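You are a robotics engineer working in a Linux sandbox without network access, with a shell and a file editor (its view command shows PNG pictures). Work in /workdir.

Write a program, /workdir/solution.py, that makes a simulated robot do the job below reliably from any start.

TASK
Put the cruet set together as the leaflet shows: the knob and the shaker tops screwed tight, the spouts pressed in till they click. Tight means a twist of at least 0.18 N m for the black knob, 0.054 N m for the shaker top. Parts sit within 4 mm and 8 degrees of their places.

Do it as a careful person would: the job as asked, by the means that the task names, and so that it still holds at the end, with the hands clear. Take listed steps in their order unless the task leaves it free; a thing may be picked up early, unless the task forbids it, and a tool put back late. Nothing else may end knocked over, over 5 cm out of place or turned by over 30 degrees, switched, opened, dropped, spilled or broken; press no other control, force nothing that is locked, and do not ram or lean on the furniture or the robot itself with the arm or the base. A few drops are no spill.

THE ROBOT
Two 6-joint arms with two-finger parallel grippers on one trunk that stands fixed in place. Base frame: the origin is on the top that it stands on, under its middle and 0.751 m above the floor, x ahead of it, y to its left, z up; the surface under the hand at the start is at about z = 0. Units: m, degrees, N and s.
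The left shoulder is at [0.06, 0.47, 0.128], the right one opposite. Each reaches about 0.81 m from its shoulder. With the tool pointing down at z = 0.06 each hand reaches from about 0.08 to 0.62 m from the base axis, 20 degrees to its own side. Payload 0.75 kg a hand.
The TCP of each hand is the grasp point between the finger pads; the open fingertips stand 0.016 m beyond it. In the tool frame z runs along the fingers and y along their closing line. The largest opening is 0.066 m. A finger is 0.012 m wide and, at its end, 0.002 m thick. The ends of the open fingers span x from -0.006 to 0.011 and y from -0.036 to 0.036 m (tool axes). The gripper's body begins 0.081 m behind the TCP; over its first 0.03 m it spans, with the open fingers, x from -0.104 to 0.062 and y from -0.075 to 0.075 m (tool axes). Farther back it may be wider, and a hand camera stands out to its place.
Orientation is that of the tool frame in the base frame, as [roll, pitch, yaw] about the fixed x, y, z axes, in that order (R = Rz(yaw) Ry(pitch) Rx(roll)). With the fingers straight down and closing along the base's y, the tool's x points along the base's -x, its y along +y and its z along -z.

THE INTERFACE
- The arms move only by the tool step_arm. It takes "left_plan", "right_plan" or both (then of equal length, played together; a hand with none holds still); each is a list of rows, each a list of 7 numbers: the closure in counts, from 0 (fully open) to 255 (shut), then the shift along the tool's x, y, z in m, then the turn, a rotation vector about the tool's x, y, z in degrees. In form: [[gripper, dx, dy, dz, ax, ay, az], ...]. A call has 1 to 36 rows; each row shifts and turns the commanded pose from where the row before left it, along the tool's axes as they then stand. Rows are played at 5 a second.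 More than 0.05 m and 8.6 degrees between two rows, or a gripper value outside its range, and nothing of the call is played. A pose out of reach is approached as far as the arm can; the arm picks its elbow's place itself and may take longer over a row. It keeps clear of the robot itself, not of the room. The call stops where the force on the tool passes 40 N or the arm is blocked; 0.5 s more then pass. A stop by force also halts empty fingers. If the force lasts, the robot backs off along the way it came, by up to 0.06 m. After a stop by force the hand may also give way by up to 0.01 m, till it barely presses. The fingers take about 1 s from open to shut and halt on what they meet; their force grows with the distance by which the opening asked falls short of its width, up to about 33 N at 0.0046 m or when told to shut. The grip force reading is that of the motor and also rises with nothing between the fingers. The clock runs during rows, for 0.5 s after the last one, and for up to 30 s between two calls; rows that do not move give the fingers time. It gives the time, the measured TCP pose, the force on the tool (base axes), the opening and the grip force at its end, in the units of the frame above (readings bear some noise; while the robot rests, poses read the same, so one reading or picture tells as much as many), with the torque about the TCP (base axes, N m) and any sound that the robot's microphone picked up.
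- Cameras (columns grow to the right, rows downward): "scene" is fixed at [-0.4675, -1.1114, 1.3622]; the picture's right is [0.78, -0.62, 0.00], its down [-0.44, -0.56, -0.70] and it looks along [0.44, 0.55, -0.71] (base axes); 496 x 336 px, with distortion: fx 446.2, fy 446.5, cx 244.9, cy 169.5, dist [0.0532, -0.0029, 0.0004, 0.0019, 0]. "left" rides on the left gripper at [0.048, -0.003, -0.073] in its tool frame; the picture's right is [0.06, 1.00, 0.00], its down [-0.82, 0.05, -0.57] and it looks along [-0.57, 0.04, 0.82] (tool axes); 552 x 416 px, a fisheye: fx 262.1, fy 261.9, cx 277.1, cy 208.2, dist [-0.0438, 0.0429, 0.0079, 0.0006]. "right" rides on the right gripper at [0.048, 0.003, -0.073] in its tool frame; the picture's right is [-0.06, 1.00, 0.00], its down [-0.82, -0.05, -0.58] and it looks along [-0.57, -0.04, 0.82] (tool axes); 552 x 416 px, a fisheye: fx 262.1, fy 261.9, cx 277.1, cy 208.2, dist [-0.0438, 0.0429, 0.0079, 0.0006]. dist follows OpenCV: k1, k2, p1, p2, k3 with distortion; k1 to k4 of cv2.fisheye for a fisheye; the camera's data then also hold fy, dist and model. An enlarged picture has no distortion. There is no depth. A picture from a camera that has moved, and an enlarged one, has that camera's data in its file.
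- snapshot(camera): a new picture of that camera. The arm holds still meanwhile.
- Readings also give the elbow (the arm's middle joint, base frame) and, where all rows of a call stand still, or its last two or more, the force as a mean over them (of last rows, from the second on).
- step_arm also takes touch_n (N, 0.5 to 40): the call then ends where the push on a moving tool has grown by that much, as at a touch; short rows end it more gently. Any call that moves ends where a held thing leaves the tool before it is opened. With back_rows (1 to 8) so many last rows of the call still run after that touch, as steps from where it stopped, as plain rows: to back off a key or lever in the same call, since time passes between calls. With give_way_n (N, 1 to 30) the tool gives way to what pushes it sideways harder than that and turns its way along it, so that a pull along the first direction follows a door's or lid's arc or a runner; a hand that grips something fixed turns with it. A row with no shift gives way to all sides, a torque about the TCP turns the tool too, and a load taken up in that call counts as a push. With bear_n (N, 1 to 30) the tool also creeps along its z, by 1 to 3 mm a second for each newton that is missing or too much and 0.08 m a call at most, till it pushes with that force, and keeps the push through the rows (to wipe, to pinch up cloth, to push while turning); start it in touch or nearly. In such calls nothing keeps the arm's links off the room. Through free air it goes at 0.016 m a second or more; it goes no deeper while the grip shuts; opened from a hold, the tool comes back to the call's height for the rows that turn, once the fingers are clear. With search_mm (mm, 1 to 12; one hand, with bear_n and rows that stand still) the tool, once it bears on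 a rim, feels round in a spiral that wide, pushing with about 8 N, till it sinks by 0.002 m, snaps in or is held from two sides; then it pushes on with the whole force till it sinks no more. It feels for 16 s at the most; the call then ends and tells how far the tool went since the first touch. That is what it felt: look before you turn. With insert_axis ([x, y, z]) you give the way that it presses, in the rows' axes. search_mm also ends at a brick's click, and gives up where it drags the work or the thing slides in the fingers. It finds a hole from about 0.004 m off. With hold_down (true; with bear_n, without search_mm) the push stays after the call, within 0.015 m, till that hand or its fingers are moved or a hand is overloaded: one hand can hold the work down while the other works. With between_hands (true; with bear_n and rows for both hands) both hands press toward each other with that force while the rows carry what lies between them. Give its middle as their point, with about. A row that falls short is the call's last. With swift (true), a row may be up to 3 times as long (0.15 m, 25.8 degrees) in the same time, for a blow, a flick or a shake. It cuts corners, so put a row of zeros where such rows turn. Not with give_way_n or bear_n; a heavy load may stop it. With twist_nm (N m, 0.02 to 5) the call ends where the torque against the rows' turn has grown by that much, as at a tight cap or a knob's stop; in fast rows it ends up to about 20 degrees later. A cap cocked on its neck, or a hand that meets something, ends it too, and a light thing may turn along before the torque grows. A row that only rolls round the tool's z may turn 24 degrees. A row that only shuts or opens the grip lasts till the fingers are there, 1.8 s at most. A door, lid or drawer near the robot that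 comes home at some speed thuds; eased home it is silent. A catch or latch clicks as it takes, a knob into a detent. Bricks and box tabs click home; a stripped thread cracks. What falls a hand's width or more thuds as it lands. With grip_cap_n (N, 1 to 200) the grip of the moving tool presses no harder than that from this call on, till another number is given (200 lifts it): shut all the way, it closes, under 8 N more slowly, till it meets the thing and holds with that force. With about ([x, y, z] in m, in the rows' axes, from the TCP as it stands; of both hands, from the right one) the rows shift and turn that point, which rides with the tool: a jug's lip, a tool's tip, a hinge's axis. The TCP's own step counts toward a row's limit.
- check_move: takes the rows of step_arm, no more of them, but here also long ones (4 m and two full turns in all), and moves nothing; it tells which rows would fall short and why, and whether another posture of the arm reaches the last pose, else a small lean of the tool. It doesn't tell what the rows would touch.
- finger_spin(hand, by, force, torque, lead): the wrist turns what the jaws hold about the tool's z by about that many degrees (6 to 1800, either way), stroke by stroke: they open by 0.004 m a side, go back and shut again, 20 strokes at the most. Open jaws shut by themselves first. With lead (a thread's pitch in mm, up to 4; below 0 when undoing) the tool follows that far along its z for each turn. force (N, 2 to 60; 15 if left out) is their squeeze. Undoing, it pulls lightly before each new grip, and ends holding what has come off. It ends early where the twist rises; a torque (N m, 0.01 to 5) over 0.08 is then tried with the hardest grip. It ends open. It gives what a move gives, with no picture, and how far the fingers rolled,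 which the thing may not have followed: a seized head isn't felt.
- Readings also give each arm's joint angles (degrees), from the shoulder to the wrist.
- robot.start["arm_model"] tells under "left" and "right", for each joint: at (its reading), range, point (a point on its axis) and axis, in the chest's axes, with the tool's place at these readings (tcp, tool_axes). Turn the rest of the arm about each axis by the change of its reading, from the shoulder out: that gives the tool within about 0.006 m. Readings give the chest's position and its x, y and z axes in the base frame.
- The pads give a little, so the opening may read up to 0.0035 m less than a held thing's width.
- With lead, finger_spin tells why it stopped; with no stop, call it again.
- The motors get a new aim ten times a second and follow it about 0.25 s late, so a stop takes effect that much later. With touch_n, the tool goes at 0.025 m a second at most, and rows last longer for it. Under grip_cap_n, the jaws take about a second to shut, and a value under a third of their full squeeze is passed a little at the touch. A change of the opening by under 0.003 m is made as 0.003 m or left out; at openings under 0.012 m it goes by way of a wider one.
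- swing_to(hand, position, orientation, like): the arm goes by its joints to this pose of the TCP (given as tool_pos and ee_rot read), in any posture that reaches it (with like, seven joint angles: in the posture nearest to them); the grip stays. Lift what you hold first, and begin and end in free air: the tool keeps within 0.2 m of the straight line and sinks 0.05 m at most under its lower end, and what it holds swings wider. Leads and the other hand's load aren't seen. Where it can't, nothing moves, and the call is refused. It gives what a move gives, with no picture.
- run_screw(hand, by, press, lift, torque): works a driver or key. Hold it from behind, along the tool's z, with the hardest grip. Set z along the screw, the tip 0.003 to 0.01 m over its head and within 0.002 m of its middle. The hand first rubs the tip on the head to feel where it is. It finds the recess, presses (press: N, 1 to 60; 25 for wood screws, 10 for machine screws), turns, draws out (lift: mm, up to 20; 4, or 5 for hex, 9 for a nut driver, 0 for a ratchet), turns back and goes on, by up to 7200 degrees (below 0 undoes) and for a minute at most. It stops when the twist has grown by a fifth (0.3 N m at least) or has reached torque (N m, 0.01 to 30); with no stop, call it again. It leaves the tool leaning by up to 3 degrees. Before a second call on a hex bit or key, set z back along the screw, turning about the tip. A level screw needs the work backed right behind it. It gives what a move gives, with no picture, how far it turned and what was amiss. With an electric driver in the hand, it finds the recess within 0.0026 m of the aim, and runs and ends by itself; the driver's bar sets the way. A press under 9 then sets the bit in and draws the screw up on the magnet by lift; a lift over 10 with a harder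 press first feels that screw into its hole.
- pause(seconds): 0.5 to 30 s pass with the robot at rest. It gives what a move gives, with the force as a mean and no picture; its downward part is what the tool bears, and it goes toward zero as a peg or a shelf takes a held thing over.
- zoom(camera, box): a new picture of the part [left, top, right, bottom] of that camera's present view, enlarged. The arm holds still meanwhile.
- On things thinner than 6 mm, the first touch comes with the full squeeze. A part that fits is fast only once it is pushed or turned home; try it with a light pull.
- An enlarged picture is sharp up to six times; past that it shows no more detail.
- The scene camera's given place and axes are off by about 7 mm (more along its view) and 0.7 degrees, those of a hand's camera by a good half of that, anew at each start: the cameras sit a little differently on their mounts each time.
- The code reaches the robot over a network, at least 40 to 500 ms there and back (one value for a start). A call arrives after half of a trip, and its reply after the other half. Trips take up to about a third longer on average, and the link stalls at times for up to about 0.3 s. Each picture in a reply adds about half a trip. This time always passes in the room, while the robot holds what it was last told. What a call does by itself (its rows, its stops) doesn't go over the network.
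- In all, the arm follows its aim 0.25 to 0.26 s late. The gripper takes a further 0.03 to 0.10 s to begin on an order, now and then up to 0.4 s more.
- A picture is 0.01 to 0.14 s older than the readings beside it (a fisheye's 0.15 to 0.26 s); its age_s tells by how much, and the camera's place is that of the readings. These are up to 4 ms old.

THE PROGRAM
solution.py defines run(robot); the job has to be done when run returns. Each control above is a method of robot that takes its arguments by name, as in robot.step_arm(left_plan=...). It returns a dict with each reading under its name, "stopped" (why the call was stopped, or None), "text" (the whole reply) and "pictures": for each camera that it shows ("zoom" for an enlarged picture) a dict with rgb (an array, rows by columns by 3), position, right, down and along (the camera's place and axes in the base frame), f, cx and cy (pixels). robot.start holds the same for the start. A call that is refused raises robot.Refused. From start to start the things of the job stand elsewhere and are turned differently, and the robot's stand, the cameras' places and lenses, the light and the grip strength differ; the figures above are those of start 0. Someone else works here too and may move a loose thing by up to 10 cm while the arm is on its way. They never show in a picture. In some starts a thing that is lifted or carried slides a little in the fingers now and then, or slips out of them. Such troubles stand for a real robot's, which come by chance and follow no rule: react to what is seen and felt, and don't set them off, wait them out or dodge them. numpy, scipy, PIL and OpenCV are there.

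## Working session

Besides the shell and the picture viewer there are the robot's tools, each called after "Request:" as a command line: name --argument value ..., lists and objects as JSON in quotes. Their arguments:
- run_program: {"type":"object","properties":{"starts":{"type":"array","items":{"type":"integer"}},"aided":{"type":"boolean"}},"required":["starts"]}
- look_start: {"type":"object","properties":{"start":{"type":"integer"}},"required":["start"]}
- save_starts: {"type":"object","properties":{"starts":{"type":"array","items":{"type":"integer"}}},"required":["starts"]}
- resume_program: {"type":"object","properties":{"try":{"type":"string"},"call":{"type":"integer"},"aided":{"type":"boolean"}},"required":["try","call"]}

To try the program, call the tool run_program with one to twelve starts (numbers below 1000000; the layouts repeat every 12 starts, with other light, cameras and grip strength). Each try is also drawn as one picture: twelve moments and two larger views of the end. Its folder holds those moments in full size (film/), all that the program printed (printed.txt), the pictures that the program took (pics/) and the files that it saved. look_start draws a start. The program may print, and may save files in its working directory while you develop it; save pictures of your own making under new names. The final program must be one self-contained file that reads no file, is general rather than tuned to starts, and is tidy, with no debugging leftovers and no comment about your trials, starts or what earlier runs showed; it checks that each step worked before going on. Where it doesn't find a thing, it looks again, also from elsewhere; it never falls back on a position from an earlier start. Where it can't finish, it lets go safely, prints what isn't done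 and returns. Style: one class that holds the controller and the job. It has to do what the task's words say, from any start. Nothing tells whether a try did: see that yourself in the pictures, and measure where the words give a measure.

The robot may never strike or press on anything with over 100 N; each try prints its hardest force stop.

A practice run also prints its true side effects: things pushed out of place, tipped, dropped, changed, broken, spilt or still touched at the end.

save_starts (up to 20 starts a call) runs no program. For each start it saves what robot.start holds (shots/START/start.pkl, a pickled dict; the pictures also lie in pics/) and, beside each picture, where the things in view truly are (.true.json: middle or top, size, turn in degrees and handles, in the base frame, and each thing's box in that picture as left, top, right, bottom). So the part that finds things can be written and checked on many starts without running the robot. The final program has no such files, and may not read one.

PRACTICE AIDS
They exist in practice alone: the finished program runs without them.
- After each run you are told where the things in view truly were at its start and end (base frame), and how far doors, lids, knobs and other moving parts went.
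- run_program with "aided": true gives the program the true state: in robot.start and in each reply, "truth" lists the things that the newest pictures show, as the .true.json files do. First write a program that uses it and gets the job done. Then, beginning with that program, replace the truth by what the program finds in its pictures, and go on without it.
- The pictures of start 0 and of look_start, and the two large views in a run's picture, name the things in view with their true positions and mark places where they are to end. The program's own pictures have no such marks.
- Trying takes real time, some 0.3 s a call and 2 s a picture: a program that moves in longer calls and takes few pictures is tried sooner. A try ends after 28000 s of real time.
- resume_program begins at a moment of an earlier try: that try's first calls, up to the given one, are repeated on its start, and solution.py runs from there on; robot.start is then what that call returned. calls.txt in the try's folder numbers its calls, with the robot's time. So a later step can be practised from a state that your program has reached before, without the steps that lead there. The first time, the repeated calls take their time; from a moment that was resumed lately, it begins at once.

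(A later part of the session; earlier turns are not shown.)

```bash
cd /workdir; cat lo.sh sm.sh; ./sm.sh 042 'Setback|SETBACK|STOP|stop|left the|done' 170 60 | awk '/start13/{p=1} /start14/{p=0} p' | head -70
```

```text
#!/bin/bash
# lo.sh [run] : the log of a run, without the routine lines
r=${1:-$(ls -d runs/* | tail -1)}; cat $r/out.txt | sed "s/right joints allow a turn about the tool's z of: \[[^]]*\]//; s/left joints allow a turn about the tool's z of: \[[^]]*\]//" | grep -vE "${2:-  (register|steer|check_gr|check_grip|reach_for|sight_in|lower) }" | cut -c1-200; ls $r | grep ck_ | tr '\n' ' '
#!/bin/bash
# sm.sh RUN : the notable lines of all starts of a run
for r in $(ls -d runs/$1_* | sort -V); do echo "## $r"; grep -hE "${2:-SETBACK|STOP|SEARCH|WRONG|PARK|CRASH|Error|END|TIME CAP|SOUND.*(thud|crack)}" $r/out.txt | sed "s/\(right\|left\) joints allow a turn about the tool's z of: \[[^]]*\]//g" | cut -c1-${3:-170} | head -${4:-14}; done
## runs/042_start13
[193 517s c121] STOP step_arm drive carry stopped in row 36 (left hand): the held thing left the tool; the commanded pose is now the measured one |  stopped in row 36 (le
[193 517s c121] SETBACK the left arm was stopped: stopped in row 36 (left hand): the held thing left the tool; the commanded pose is now the measured one @ fit_part>line_
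[251 682s c152] STOP step_arm move_straight lift_out stopped in row 5 (left hand): the held thing left the tool; the commanded pose is now the measured one |  stopped in 
[251 682s c152] SETBACK the left arm was stopped: stopped in row 5 (left hand): the held thing left the tool; the commanded pose is now the measured one @ fit_part>fetch>
[708 1733s c217] STOP step_arm move_straight lift_out stopped in row 5 (right hand): the held thing left the tool; the commanded pose is now the measured one |  stopped i
[708 1733s c217] SETBACK the right arm was stopped: stopped in row 5 (right hand): the held thing left the tool; the commanded pose is now the measured one @ fit_part>fet
[1039 2488s c267] STOP step_arm swing swing stopped in row 8 (left hand): the arm was blocked (hand on the other arm); the commanded pose is now the measured one |  stops
[1039 2488s c267] SETBACK the left arm was stopped: stopped in row 8 (left hand): the arm was blocked (hand on the other arm); the commanded pose is now the measured one 
[1052 2520s c271] STOP step_arm drive travel None | right hand out of reach, approached as far as the arm can: row 1 (row 1: the arm is stretched; short by 0.018 m and 2.
[1052 2520s c271] SETBACK the right arm was stopped: None @ fit_part>line_up>carry>travel>drive>follow
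[1085 2619s c278] SETBACK the top 3 does not go into its place @ fit_part>start_thread>feed
[1098 2654s c282] SETBACK the left arm cannot move straight there @ fit_part>line_up>carry>move_straight>straight_path
[1119 2713s c289] SETBACK the top 3 cannot be seen over its place @ fit_part>line_up>sight_in
[1144 2804s c297] SETBACK the top 3 cannot be seen over its place @ fit_part>line_up>sight_in
[1149 2820s c297] STOP step_arm drive travel stopped in row 32 (left hand): the force on the tool passed its limit at 48 N (the readings are from after the stop); the com
[1149 2820s c297] SETBACK the left arm was stopped: stopped in row 32 (left hand): the force on the tool passed its limit at 48 N (the readings are from after the stop); 
[1156 2833s c298] STOP step_arm move_straight carry stopped in row 3 (left hand): the force on the tool passed its limit at 43 N (the readings are from after the stop); t
[1156 2833s c298] SETBACK the left arm was stopped: stopped in row 3 (left hand): the force on the tool passed its limit at 43 N (the readings are from after the stop); t
[1163 2847s c299] STOP step_arm move_straight carry stopped in row 9 (left hand): the force on the tool passed its limit at 65 N (the readings are from after the stop); t
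[1163 2847s c299] SETBACK the left arm was stopped: stopped in row 9 (left hand): the force on the tool passed its limit at 65 N (the readings are from after the stop); t
[1171 2865s c299] STOP step_arm move_straight carry stopped in row 4 (left hand): the force on the tool passed its limit at 58 N (the readings are from after the stop); t
[1171 2865s c299] SETBACK the left arm was stopped: stopped in row 4 (left hand): the force on the tool passed its limit at 58 N (the readings are from after the stop); t
```

```bash
cd /workdir; sed -n '/def call/,/def scenery/p' src/b_motion.py
```

```text
    def call(self, name, **arguments):
        try:
            reply = getattr(self.robot, name)(**arguments)
        except self.robot.Refused as refusal:
            raise Setback("%s was refused: %s" % (name, refusal)) from None
        if "left_tool_pos" in reply:
            self.reply = reply
            for arm in self.arms:
                self.take_readings(arm)
        return reply

    @staticmethod
    def reconcile(arm, angles, position, frame, weights):
        """Joint angles that agree best with rounded angles and a rounded TCP pose."""
        origin, attitude = forward(arm.nominal, angles)
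        weights = np.repeat(weights, 3)
        gap = np.r_[position - origin, turn_vector(frame @ attitude.T)]
        rows = np.vstack([jacobian(arm.nominal, angles, origin) * weights[:, None], np.eye(6)])
        return angles + np.linalg.lstsq(rows, np.r_[gap * weights, np.zeros(6)], rcond=None)[0]

    def take_readings(self, arm):
        hand, reply = arm.name, self.reply
        angles = np.delete(reply[hand + "_joint angles"], 2) * DEG * JOINT_SIGNS[hand]
        frame = Rotation.from_euler("xyz", reply[hand + "_ee_rot"], degrees=True).as_matrix()
        arm.reading = self.reconcile(arm, angles, reply[hand + "_tool_pos"], frame, [6.0, 0.6])
        arm.opening = reply[hand + "_gripper_width"]
        if arm.held:
            position, frame = self.pose(arm)
            arm.held.thing.position, arm.held.thing.frame = position + frame @ arm.held.position, frame @ arm.held.frame

    def hold(self, arm, thing):
        """Note that a hand has a thing, and how that sits in it now."""
        position, frame = self.pose(arm)
        arm.held = Record(thing=thing, position=(thing.position - position) @ frame, frame=frame.T @ thing.frame)

    @staticmethod
    def joints(arm):
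        return arm.reading + arm.errors[:6]

    def pose(self, arm):
        return forward(arm, self.joints(arm))

    def holder_of(self, thing):
        return next((arm for arm in self.arms if arm.held and arm.held.thing is thing), None)

    def whim(self):
        """A random bonus that makes a plan come out differently after a setback."""
        return self.random.normal(0, 0.15 * min(self.setbacks, 3))

    # ------------------------------------------------------------------ servoing

    @staticmethod
    def servo_lag(arm, q):
        """Sag of each joint under gravity and the tool's downward push, and half its friction band."""
        position, frame, axes, points = arm_frames(arm, q)
        masses = LINK_MASSES + ((arm.held.thing.shape.mass if arm.held else 0) - arm.push / 9.81,)
        centres = (points[2], points[3], points[3] + 0.1 * frame[:, 2], position)
        torque = sum(-9.81 * mass * np.cross(axes, centre - points)[:, 2] * (np.arange(6) < carriers)
                     for mass, centre, carriers in zip(masses, centres, (2, 3, 6, 6)))
        sag = torque / STIFFNESS
        return sag, FRICTION + LOAD_FRICTION * abs(sag)

    def command_for(self, arm, reading):
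        sag, band = self.servo_lag(arm, reading)
        return reading - sag - arm.drift[:, 0] + arm.direction * band * (1 + arm.drift[:, 1])

    def learn_lag(self, arm, travelled):
        """Kalman update of each joint's offset and friction from where it came to rest."""
        surprise = self.command_for(arm, arm.reading) - arm.command
        row = np.stack([np.ones(6), -arm.direction * self.servo_lag(arm, arm.reading)[1]], 1)
        arm.doubt[:, 0, 0] += (0.25 * DEG) ** 2 * min(1.0, 0.08 + travelled / (15 * DEG))
        spread = apply(arm.doubt, row)
        gain = spread / (dot(row, spread) + (0.13 * DEG) ** 2)[:, None]
        arm.drift += gain * np.clip(surprise, -DEG, DEG)[:, None]
        arm.drift[:, 1] = np.clip(arm.drift[:, 1], -0.7, 1.0)
        arm.doubt -= gain[:, :, None] * spread[:, None, :]

    def lose_anchor(self, arm):
        """The robot has changed the commanded pose by itself: estimate it."""
        arm.direction, arm.push = np.zeros(6), 0.0
        arm.command = self.command_for(arm, arm.reading)
        arm.anchored = False

    def anchor(self, arm):
        """Make the commanded pose known again; only in free air."""
        if arm.anchored:
            return
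        position, frame = forward(arm.nominal, arm.command)
        angles = Rotation.from_matrix(frame).as_euler("xyz", degrees=True)
        try:
            self.call("swing_to", hand=arm.name, position=position.tolist(), orientation=angles.tolist(),
                      like=list(self.reply[arm.name + "_joint angles"]))
        except Setback:
            return
        arm.anchored = True
        arm.drift[:, 0] = 0
        arm.doubt[:, 0, 0] = (0.3 * DEG) ** 2

    def rows_for(self, arm, path, push):
        """step_arm rows that take the true joints along a path, allowing for sag and friction."""
        rows, expected = [], arm.reading
        for q in [path[0]] * int(max(push - arm.push, (arm.push - push) / 2) / PUSH_RATE) + list(path):
            arm.push += np.clip(push - arm.push, -2 * PUSH_RATE, PUSH_RATE)
            move = q - arm.errors[:6] - expected
            moving = abs(move) > 0.05 * DEG
            arm.direction = np.where(moving, np.sign(move), arm.direction)
            expected = expected + move * moving
            command = self.command_for(arm, expected)
            for pieces in itertools.count(1):
                positions, frames = forward(arm.nominal, np.linspace(arm.command, command, pieces + 1))
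                back = np.swapaxes(frames[:-1], 1, 2)
                shifts, turns = apply(back, np.diff(positions, axis=0)), turn_vector(back @ frames[1:]) / DEG
                if norm(shifts).max() < 0.049 and norm(turns).max() < 8.5:
                    break
            rows += [[arm.closure] + row for row in np.hstack([shifts, turns]).tolist()]
            arm.command = command
        return rows

    def send(self, arm, rows, **options):
        """Play rows; tells whether all of them ran."""
        for first in range(0, len(rows), 36):
            reply = self.call("step_arm", **{arm.name + "_plan": rows[first:first + 36]}, **options)
            if reply["stopped"] or "out of reach" in reply["text"]:
                self.lose_anchor(arm)
                arm.guard += 3 * MM * ("robot's body" in reply["text"])
                return False
        return True

    @staticmethod
    def still_rows(arm, count):
        return [[arm.closure] + [0.0] * 6] * count

    def follow(self, arm, path, free=True, push=0.0):
        """Move along true joint angles, pushing down with so many newtons; in free air the servo model learns."""
        start = arm.reading
        if not self.send(arm, self.rows_for(arm, path, push) + self.still_rows(arm, 1)):
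            raise Setback("the %s arm was stopped: %s" % (arm.name, self.reply["stopped"]))
        if free:
            self.learn_lag(arm, abs(arm.reading - start)[:5].max())

    def straight_path(self, arm, position, frame, step, start=None):
        """Joint path along a straight line of the TCP."""
        origin, attitude = start or self.pose(arm)
        twist = turn_vector(frame @ attitude.T)
        count = int(max(norm(position - origin) / step, norm(twist) / (5 * DEG))) + 1
        share = np.arange(1, count + 1)[:, None] / count
        path, slack = inverse(arm, origin + share * (position - origin), turn(share * twist) @ attitude)
        if slack.min() < -6 * DEG or path[:, 2].min() < 14 * DEG:
            raise Setback("the %s arm cannot move straight there" % arm.name)
        return path

    def move_straight(self, arm, position, frame=None, step=0.012, free=True):
        frame = self.pose(arm)[1] if frame is None else frame
        self.follow(arm, self.straight_path(arm, position, frame, step), free)

    def set_opening(self, arm, width, **options):
        arm.closure = int(round(255 * np.clip(1 - width / FULL_OPENING, 0, 1)))
        return self.send(arm, self.still_rows(arm, 2), **options)

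    # ------------------------------------------------------------------ obstacles and paths

    @staticmethod
    def solids_of(thing):
        return placed_solids(thing.shape.solids, thing.position, thing.frame)

    def scenery(self, without=()):
```

```bash
cd /workdir; sed -n '/def obstacles/,$p' src/b_motion.py; cat src/e_grasp.py
```

```text
    def obstacles(self, arm):
        return np.vstack([self.scenery([arm.held.thing.name] if arm.held else ()), self.unseen, self.arm_solids(arm.other)])

    @staticmethod
    def load_balls(held):
        balls = held.thing.shape.balls.copy()
        balls[:, :3] = held.position + balls[:, :3] @ held.frame.T
        return balls

    def moving_balls(self, arm):
        balls = hand_balls(arm.opening)
        return np.vstack([balls, self.load_balls(arm.held)]) if arm.held else balls

    @staticmethod
    def clearance(arm, q, balls, solids, limit=0.03):
        """Least distance from the hand's balls and the forearm to the solids, and from the arm to itself."""
        position, frame, _, points = arm_frames(arm, q)
        centres = position[..., None, :] + balls[:, :3] @ np.swapaxes(frame, -1, -2)
        gaps = np.full(centres.shape[:-1], float(limit))
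        for group in (balls[:, 3] <= 0.016, balls[:, 3] > 0.016):
            if group.any():
                radii = balls[group, 3]
                gaps[..., group] = distance_to(solids, centres[..., group, :], limit + radii.max()) - radii
        elbow, wrist = points[..., 2:3, :], points[..., 3:4, :]
        forearm = wrist + np.linspace(0.15, 1, 6)[:, None] * (elbow - wrist)
        forearm_gap = distance_to(solids, forearm, limit + 0.035) - 0.035
        bulky = (balls[:, 2] > -0.13) & (balls[:, 3] > 0.012)
        offset, back = centres[..., bulky, :] - wrist, unit(elbow - wrist)
        own_gap = norm(offset - np.maximum(dot(offset, back), 0)[..., None] * back) - balls[bulky, 3] - 0.02
        gaps = [gaps, forearm_gap, 3 * own_gap, dot(wrist - arm.shoulder, heading(q[..., :1])) - 0.05]
        if norm(position - arm.shoulder).min() < 0.33:
            position, frame = forward(arm.nominal, q - arm.errors[:6])
            own = balls[:len(BODY_BALLS) + 2 * len(FINGER_BALLS)]
            centres = position[..., None, :] + own[:, :3] @ np.swapaxes(frame, -1, -2)
            gaps.append(solid_distance(BASE_GUARD[arm.name], centres) - own[:, 3] - arm.guard)
        return np.minimum(np.concatenate(gaps, -1).min(-1), limit)

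    @staticmethod
    def paced(arm, postures, steps):
        """Postures for rows along a dense path: no longer than the steps there, and easing in and out."""
        positions, frames = forward(arm, postures)
        turned = norm(turn_vector(np.swapaxes(frames[:-1], 1, 2) @ frames[1:]))
        effort = np.maximum.reduce([norm(np.diff(positions, axis=0)), turned * 0.25,
                                    abs(np.diff(postures, axis=0)).max(1) * 0.2])
        way = np.r_[0, np.cumsum(effort / steps + 1e-9)]
        speeds = np.r_[0.5, np.ones(int(way[-1])), 0.6, 0.25]
        marks = np.cumsum(speeds) / speeds.sum() * way[-1]
        return np.stack([np.interp(marks, way, column) for column in postures.T], 1)

    def joint_path(self, arm, corners, step):
        """Evenly spaced postures along straight joint moves."""
        legs = [np.linspace(a, b, 30, endpoint=False) for a, b in zip(corners, corners[1:])]
        return self.paced(arm, np.vstack(legs + [corners[-1]]), step)

    @staticmethod
    def shifted(arm, q, shift):
        """A posture with the hand shifted: straight if the arm can, else raised by the shoulder."""
        position, frame = forward(arm, q)
        moved, slack = inverse(arm, position + shift, frame)
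        if slack > 0 and abs(moved - q).max() < 70 * DEG:
            return moved
        reach = max(norm((position - arm.shoulder)[:2]), 0.25)
        return np.maximum(q - np.eye(6)[1] * norm(shift) / reach, JOINT_LOW)

    def route_choices(self, arm, start, goal, plain):
        """Corners of ways between two postures: first plain ones over the top, then random ones."""
        for up, down in sorted(itertools.product((0, 0.05, 0.11, 0.19), repeat=2), key=sum) * plain:
            yield [start, self.shifted(arm, start, up * UP), self.shifted(arm, goal, down * UP), goal]
        backs = -forward(arm, np.array([start, goal]))[1][:, :, 2]
        for _ in range(100):
            ways = unit(UP + backs * self.random.uniform(0, 1.5, (2, 1)) + self.random.normal(0, 0.35, (2, 3)))
            out, down = ways * self.random.uniform(0.02, 0.15, (2, 1))
            middle = start + self.random.uniform(0.2, 0.8, 6) * (goal - start) + self.random.normal(0, 12 * DEG, 6)
            middle = np.clip(self.shifted(arm, middle, self.random.uniform(0.05, 0.25) * UP), JOINT_LOW, JOINT_HIGH)
            yield [start, self.shifted(arm, start, out), middle, self.shifted(arm, goal, down), goal]

    def find_route(self, arm, goal, margin, plain=True):
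        """The first way to a posture that keeps the margin, else the roomiest; its room is 1 at the margin and 0 at the least."""
        start, balls, solids = self.joints(arm), self.moving_balls(arm), self.obstacles(arm)
        ends = self.clearance(arm, np.array([start, goal]), balls, solids, margin) - 1.5 * MM
        tips, best = forward(arm, np.array([start, goal]))[0], Record(room=-np.inf)
        for corners in self.route_choices(arm, start, goal, plain):
            path = self.joint_path(arm, corners, 0.01)
            away = np.maximum(norm(forward(arm, path)[0][:, None] - tips), 0.1 * norm(path[:, None] - [start, goal]))
            least = np.minimum((ends + 0.04 * away).min(1), 0.006)
            wanted = np.minimum((ends + 0.15 * away).min(1), margin - 1e-6)
            room = ((self.clearance(arm, path, balls, solids, margin) - least) / (wanted - least + 1e-5)).min()
            if room > best.room:
                best = Record(room=room, corners=corners)
            if room >= 1:
                break
        return best

    def drive(self, arm, corners, step):
        """Follow a way through free air, more slowly where it is narrow."""
        path = np.vstack([corners[0], self.joint_path(arm, corners, 0.005)])
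        gaps = self.clearance(arm, path, self.moving_balls(arm), self.obstacles(arm))
        steps = np.clip(1.3 * ndimage.minimum_filter1d(gaps, 7), 0.007, step)
        self.anchor(arm)
        self.follow(arm, self.paced(arm, path, ndimage.uniform_filter1d(steps, 5)[1:]))

    @staticmethod
    def rest_posture(arm):
        side = SIDE[arm.name]
        return inverse(arm, np.array([0.3, 0.42 * side, 0.3]), tool_frame(-0.7 * side, 0.15))[0]

    def travel(self, arm, goal, margin=0.025, step=0.033):
        """Go to a posture round all that is known, moving the other arm away if need be."""
        for plain in (True, False, False):
            route, other = self.find_route(arm, goal, margin, plain), arm.other
            crowded = self.clearance(arm, self.joint_path(arm, route.corners, 0.02), self.moving_balls(arm), self.arm_solids(other))
            if (crowded.min() < 0.02 or route.room < 0.7) and not other.held:
                aside = self.find_route(other, self.rest_posture(other), margin)
                if aside.room > 0 and norm(self.joints(other) - aside.corners[-1]) > 5 * DEG:
                    self.drive(other, aside.corners, step)
                    route = self.find_route(arm, goal, margin, plain)
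            if route.room > 0:
                try:
                    return self.drive(arm, route.corners, step)
                except Setback:
                    if self.reply["stopped"]:
                        raise
        raise Setback("no free way for the %s arm" % arm.name)

    def withdraw(self, arm):
        """Lift a hand out of the things on the table."""
        lift = 0.19 - self.pose(arm)[0][2]
        if lift > 0.02:
            self.travel(arm, self.shifted(arm, self.joints(arm), lift * UP), step=0.02)

    # ------------------------------------------------------------------ pictures

    @staticmethod
    def picture_frame(picture):
        left, _, right = np.linalg.svd(np.array([picture["right"], picture["down"], picture["along"]]).T)
        return left @ right

    def make_view(self, arm, picture):
        place, attitude = arm.mount
        frame = self.picture_frame(picture) @ attitude.T
        reading = self.reconcile(arm, arm.reading, picture["position"] - frame @ place, frame, [8.0, 3.0])
        view = Record(arm=arm, rgb=picture["rgb"], size=picture["rgb"].shape[1::-1], reading=reading, slack=scatter(1.5),
                      focal=np.array([picture["f"], picture.get("fy", picture["f"])]),
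                      middle=np.array([picture["cx"], picture["cy"]]),
                      dist=np.r_[picture["dist"][::-1], 1] if picture.get("model") == "fisheye" else None,
                      postures=[(each, each.reading, each.opening) for each in self.arms])
        view.centre, view.frame = self.camera_pose(arm, view.reading)
        return view

    def snapshot(self, arm):
        return self.make_view(arm, self.call("snapshot", camera=arm.name)["pictures"][arm.name])

    def preview(self, arm, q):
        """The camera's view from a posture, without a picture."""
        view = Record(**vars(arm.lens))
        view.postures = [(arm, q - arm.errors[:6], arm.opening), (arm.other, arm.other.reading, arm.other.opening)]
        view.centre, view.frame = self.camera_pose(arm, q - arm.errors[:6])
        return view

    def zoom(self, arm, centre, radius):
        """An enlarged picture of a ball in the room, or the whole picture if that does not fit."""
        lens = self.preview(arm, self.joints(arm))
        rim = project(lens, centre + radius * heading(np.arange(8) * np.pi / 4) @ frame_along(centre - lens.centre).T)
        half = max(np.ptp(rim, axis=0).max() / 2, 46)
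        if half > 150:
            return self.snapshot(arm)
        middle = np.clip((rim.min(0) + rim.max(0)) / 2, half, np.array(lens.size) - half)
        reply = self.call("zoom", camera=arm.name, box=np.r_[middle - half, middle + half].tolist())
        return self.make_view(arm, reply["pictures"]["zoom"])

    def go_and_see(self, arm, points, worth, solids, nearest=0.13):
        """Bring a camera to where it shows the points, from the direction of most worth."""
        count, target = 2500, points.mean(0)
        rise = np.arcsin(self.random.uniform(0.1, 1, (count, 1)))
        sights = heading(self.random.uniform(0, 2 * np.pi, count)) * np.cos(rise) + UP * np.sin(rise)
        distances = nearest + self.random.exponential(0.05, count)
        aims = frame_along(np.array([-0.25, 0, 1]) + self.random.normal(0, 0.14, (count, 3)))
        frames = frame_along(-sights) @ turn_about(2, self.random.uniform(0, 2 * np.pi, count)) @ np.swapaxes(aims, 1, 2)
        q, slack = inverse(arm, target + sights * distances[:, None] - frames @ (arm.mount[0] + arm.errors[6:9]), frames)
        merit = worth(sights) - 5 * distances - 0.12 * norm(q - self.joints(arm))
        order = [k for k in np.argsort(-merit) if slack[k] > 2 * DEG]
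        balls, obstacles = self.moving_balls(arm), self.obstacles(arm)
        for first in range(0, len(order), 60):
            batch = q[order[first:first + 60]]
            for goal in batch[self.clearance(arm, batch, balls, obstacles) > 0.02]:
                if self.unblocked(self.preview(arm, goal), points, solids).mean() > 0.8 and self.find_route(arm, goal, 0.02).room > 0.5:
                    self.travel(arm, goal, 0.02)
                    return True
        return False


    # ------------------------------------------------------------------ planning grasps

    def seat_of(self, name):
        """Where a part belongs, by what is known of its carrier now."""
        step = STEPS[name]
        carrier, frame = self.things[step.carrier], self.things["stand"].frame
        mouth = carrier.position + carrier.frame @ (step.place + step.depth * UP)
        return Record(position=mouth - step.depth * frame[:, 2], frame=frame, depth=step.depth, carrier=carrier)

    def ease(self, arm, positions, frames, openings, shifts, solids, spare):
        """How well a hand can take poses and make the shifts from them: 1 at best, -inf without so much room to spare."""
        poses = positions + shifts
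        q, slack = inverse(arm, poses, np.broadcast_to(frames, poses.shape + (3,)))
        slack = np.where((np.ptp(q, axis=0).max(-1) < 80 * DEG) & (frames[..., 2, 2] < 0.05), slack.min(0), -1)
        gap, openings = np.full(slack.shape, -1.0), np.broadcast_to(openings, slack.shape)
        for opening in np.unique(openings):
            tried = (slack > spare / MM * DEG) & (openings == opening)
            gap[tried] = 0.008
            for postures in q:
                if tried.any():
                    gap[tried] = np.minimum(gap[tried], self.clearance(arm, postures[tried], hand_balls(opening), solids, 0.008))
                    tried &= gap > spare
        return np.where(gap > spare, 1 - (1 - gap / 0.008) ** 2 - 0.5 * np.exp(-abs(slack) / (8 * DEG)), -np.inf)

    def work_solids(self, name):
        """What a hand has to keep clear of while it handles a thing; it may come a little closer to the ground."""
        solids = self.scenery([name])
        solids[(solids[:, 2] < 0.006) & (solids[:, 12] > 0.1), 2] -= MM
        return solids

    def ease_at(self, arm, thing, goal, rise, grasps, yaws, play, spare=1.5 * MM):
        """The ease of each grasp, turned by each yaw round the thing's axis, with the thing at a goal."""
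        spins = goal.frame @ turn_about(2, yaws)
        positions = goal.position + np.einsum("yij,gj->gyi", spins, [grasp.position for grasp in grasps])
        frames = spins @ np.array([grasp.frame for grasp in grasps])[:, None]
        back = -frames[..., 2] * np.array([grasp.retreat for grasp in grasps])[:, None, None]
        shifts = np.array([0 * back, back / 2, back, 0 * back + rise / 2 * UP, 0 * back + rise * UP])
        openings = np.minimum([[grasp.width + 2 * play] for grasp in grasps], FULL_OPENING)
        return self.ease(arm, positions, frames, openings, shifts, self.work_solids(thing.name), spare), positions, frames

    def rank_grasps(self, arm, thing, goal=None, rise=0.0, take=True):
        """Grasps with which an arm can take a thing where it is, or lower it to a goal, or both; the best first."""
        grasps, yaws = grasp_options(thing.shape), np.arange(24) * 15 * DEG
        merit = np.zeros((len(grasps), len(yaws)))
        if take:
            merit, _, frames = self.ease_at(arm, thing, thing, 0.025, grasps, yaws, PICK_PLAY)
            merit -= 1.2 * abs(frames[..., 2, 1])
            possible = np.flatnonzero(np.isfinite(merit).any(1))
            grasps, merit = [grasps[k] for k in possible], merit[possible]
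        if goal and grasps:
            there = self.ease_at(arm, thing, goal, rise, grasps, yaws, RELEASE_PLAY)[0]
            merit += there.max(1, keepdims=True) if thing.shape.turned else there
        for grasp, row in zip(grasps, merit):
            liking = min(grasp.touch / 0.012, 1) - (grasp.lean / 100) ** 2 - 6 * abs(grasp.height - thing.shape.middle[2])
            grasp.arm, grasp.merit = arm, row.max() + liking + self.whim()
        ranked = [spun(grasp, yaws[row.argmax()]) for grasp, row in zip(grasps, merit) if np.isfinite(grasp.merit)]
        return sorted(ranked, key=lambda grasp: -grasp.merit)

    @staticmethod
    def present_grasp(arm):
        """The grasp as the held thing really sits in it."""
        return Record(**{**vars(arm.grasp), "position": -arm.held.position @ arm.held.frame, "frame": arm.held.frame.T})

    def plan_handover(self, thing, first, seconds):
        """A grasp for the other hand that fits beside the first one, and a pose in the air for passing the thing; or None."""
        giver, pairs = swept_balls(first, RELEASE_PLAY), []
        for second in seconds:
            taker, yaws = swept_balls(second, PICK_PLAY), np.arange(12) * 30 * DEG + np.arctan2(*first.frame[1::-1, 1])
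            gaps = [(cdist(giver[:, :3], taker[:, :3] @ spin.T) - giver[:, 3:] - taker[:, 3]).min()
                    for spin in turn_about(2, yaws - np.arctan2(*second.frame[1::-1, 1]))]
            pairs += [(second.merit + 100 * min(gap, 0.012), spun(second, yaw - np.arctan2(*second.frame[1::-1, 1])))
                      for gap, yaw in zip(gaps, yaws) if gap > 0.005]
        places = self.random.uniform((0.17, -0.2, 0.14), (0.42, 0.2, 0.33), (3000, 3))
        frames, solids = Rotation.random(3000, random_state=self.random).as_matrix(), self.scenery([thing.name])
        for _, second in sorted(pairs, key=lambda pair: -pair[0])[:12]:
            postures, merit = [], -2 * places[:, 2]
            for grasp in (first, second):
                tools = frames @ grasp.frame
                back = np.array([0, grasp.retreat + STANDOFF])[:, None, None] * tools[:, :, 2]
                q, slack = inverse(grasp.arm, places + frames @ grasp.position - back, np.array([tools] * 2))
                merit = merit + np.where(slack.min(0) > 6 * DEG, np.minimum(slack.min(0), 25 * DEG), -np.inf)
                postures.append(q)
            for k in np.argsort(-merit)[:min(np.isfinite(merit).sum(), 30)]:
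                links = [self.arm_solids(grasp.arm, q[0, k])[len(HAND_SOLIDS):] for grasp, q in zip((first, second), postures)]
                if all(self.clearance(grasp.arm, q[:, k], hand_balls(FULL_OPENING), np.vstack([solids, other])).min() > 0.025
                       for grasp, q, other in zip((first, second), postures, links[::-1])):
                    return Record(grasp=second, posture=postures[0][0, k])
        return None

    def plan_release(self, arm, goal, rise):
        """The attitude in which the held thing can best be lowered to a goal, or None."""
        held, grasp = arm.held, self.present_grasp(arm)
        yaws = np.arange(72 if held.thing.shape.turned else 1) * 5 * DEG
        ease, positions, frames = (part[0] for part in self.ease_at(arm, held.thing, goal, rise, [grasp], yaws, RELEASE_PLAY, 0))
        ease -= 0.08 * norm(inverse(arm, positions, frames)[0] - self.joints(arm))
        return goal.frame @ turn_about(2, yaws[ease.argmax()]) if np.isfinite(ease.max()) else None
```

```bash
cd /workdir; awk -F'[][ ]' '$2>=1015 && $2<=1100' runs/042_start13/out.txt | sed "s/\(right\|left\) joints allow a turn about the tool's z of: \[[^]]*\]//g" | cut -c1-150 | grep -v "register\| steer" | head -48
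```

```text
[1018 2436s c264]    inspect top merit 0.59 lead 0.30 sup 0.72 d [-0.1  0.8 -0.6] tilt 1 
[1018 2436s c264] pick top 3 left lean -15 h 12 touch 6 merit 2.36 at [140.4 300.3   0. ] z [-0.8  2.4 -9.7]
[1021 2443s c265]    reach_for top sup 0.87 n 40 d [ 1.6 -0.7 -0.9] rot [ 0.  0. -0.] sh [0.1] sd [0.4 0.4 0.7]
[1027 2452s c265]    check_grip top sup 0.74 n 41 d [ 0.5  0.5 -0.9] rot [0.1 0.1 0. ] sh [0.2] sd [0.4 0.4 0.8]
[1027 2452s c265]   width 33.0 force 18.6
[1030 2465s c266]    check_grip top sup 0.86 n 41 d [ 0.3  0.1 -0.4] rot [ 0.2 -0.1 -0. ] sh [0.1] sd [0.4 0.4 0.7]
[1032 2467s c266]    sight_in top sup 0.83 n 43 d [ 0.2 -0.6  0.2] rot [ 0.2 -0.1  0. ] sh [0.1] sd [0.4 0.5 1.7]
[1035 2479s c267]    sight_in top sup 0.83 n 85 d [ 0.3 -0.5  1.6] rot [ 0.1 -0.1  0. ] sh [1.1 0.1] sd [0.4 0.3 0.4]
[1037 2482s c267]   lower to 5.1 short 1.7 off [ 0.2 -0.1] F [0.1, -0.6, 2.8]
[1038 2486s c267]   circle 1.0 at 4.0 short 2.5 off [0.3 0.2] F [-1.0, -1.0, 7.1]
[1039 2488s c267] STOP step_arm swing swing stopped in row 8 (left hand): the arm was blocked (hand on the other arm); the commanded pose is now the m
[1039 2488s c267] SETBACK the left arm was stopped: stopped in row 8 (left hand): the arm was blocked (hand on the other arm); the commanded pose is n
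[1045 2500s c268] ===== top 3 1
[1049 2512s c269]    inspect set merit 0.38 lead 0.00 sup 0.68 d [ 1.4 -2.2  0.5] tilt 0 
[1051 2517s c270]    inspect set merit 0.42 lead 0.00 sup 0.71 d [ 0.2  0.1 -0.6] tilt 0 
[1052 2520s c271] STOP step_arm drive travel None | right hand out of reach, approached as far as the arm can: row 1 (row 1: the arm is stretched; sho
[1052 2520s c271] SETBACK the right arm was stopped: None @ fit_part>line_up>carry>travel>drive>follow
[1053 2522s c271] ===== top 3 2
[1058 2536s c272]    inspect set merit 0.34 lead 0.00 sup 0.60 d [ 0.4 -1.4 -1.1] tilt 0 
[1061 2550s c274]    inspect set merit 0.39 lead 0.00 sup 0.65 d [0.5 0.3 1. ] tilt 0 
[1064 2562s c275]    check_grip top sup 0.83 n 42 d [-0.7 -1.   0.3] rot [ 0.1 -0.   0. ] sh [0.1] sd [0.4 0.4 0.7]
[1066 2564s c275]    sight_in top sup 0.79 n 41 d [-0.4 -1.1  0.7] rot [ 0.2  0.2 -0. ] sh [0.3] sd [0.4 0.4 1.7]
[1068 2571s c276]    sight_in top sup 0.51 n 78 d [-0.9  0.4 -2.2] rot [-0.1  0.3 -0. ] sh [0.1 0.2] sd [0.4 0.3 0.6]
[1070 2575s c277]    sight_in top sup 0.53 n 129 d [-0.2  4.  -1.1] rot [ 0.6  1.4 -0. ] sh [2.3 0.6 1.1] sd [0.5 0.3 0.4]
[1072 2583s c278]    sight_in top sup 0.60 n 180 d [ 2.4  3.  -0.3] rot [ 1.1  1.1 -0. ] sh [2.1 0.5 1.  0.5] sd [0.3 0.2 0.3]
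[1077 2593s c278]   lower to 12.5 short 8.3 off [20.6  4.1] F [12.4, -5.2, 34.3]
[1078 2596s c278]   circle 1.0 at 16.2 short 4.9 off [19.1  4.6] F [9.3, 2.5, 22.8]
[1079 2600s c278]   circle 1.6 at 16.2 short 5.5 off [17.7  5. ] F [11.6, -6.1, 16.2]
[1080 2603s c278]   circle 2.2 at 16.2 short 5.5 off [16.7  4.8] F [10.2, -3.9, 16.8]
[1081 2606s c278]   circle 2.8 at 16.2 short 5.6 off [16.2  4.5] F [10.1, -4.2, 16.4]
[1082 2609s c278]   circle 3.4 at 15.2 short 7.0 off [-11.1  -0.7] F [0.5, 2.5, 25.6]
[1083 2613s c278]   circle 1.8 at 12.7 short 9.6 off [-12.1  -1.5] F [1.9, 0.4, 19.3]
[1084 2616s c278]   circle 4.0 at 15.2 short 6.9 off [-12.5  -2. ] F [0.9, 5.7, 22.5]
[1085 2619s c278]   circle 2.6 at 12.7 short 9.4 off [-13.   -1.9] F [0.1, 5.7, 25.5]
[1085 2619s c278] SETBACK the top 3 does not go into its place @ fit_part>start_thread>feed
[1089 2632s c279] ===== top 3 3
[1093 2642s c281]    inspect set merit 0.39 lead 0.00 sup 0.75 d [-1.3 -0.1  1. ] tilt 0 
[1095 2645s c282]    inspect set merit 0.44 lead 0.00 sup 0.77 d [-0.1 -0.3 -1.7] tilt 0 
[1098 2654s c282]    check_grip top sup 0.39 n 39 d [-0.8 -1.4  0.2] rot [-0.2  0.1  0. ] sh [0.1] sd [0.4 0.5 0.9]
[1098 2654s c282]    check_grip top sup 0.49 n 42 d [-1.6 -4.  -1.4] rot [-0.2  0.1  0. ] sh [0.1] sd [0.4 0.4 1.3]
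[1098 2654s c282]    check_grip top sup 0.26 n 45 d [-0.4 -2.2 -1.5] rot [ 0. -0. -0.] sh [0.2] sd [0.4 0.5 1.3]
[1098 2654s c282]    check_grip top sup 0.48 n 43 d [-0.8 -2.7  4.7] rot [ 0.1 -0.1 -0. ] sh [0.2] sd [0.4 0.5 1.2]
[1098 2654s c282] SETBACK the left arm cannot move straight there @ fit_part>line_up>carry>move_straight>straight_path
[1100 2659s c282] ===== top 3 4
```

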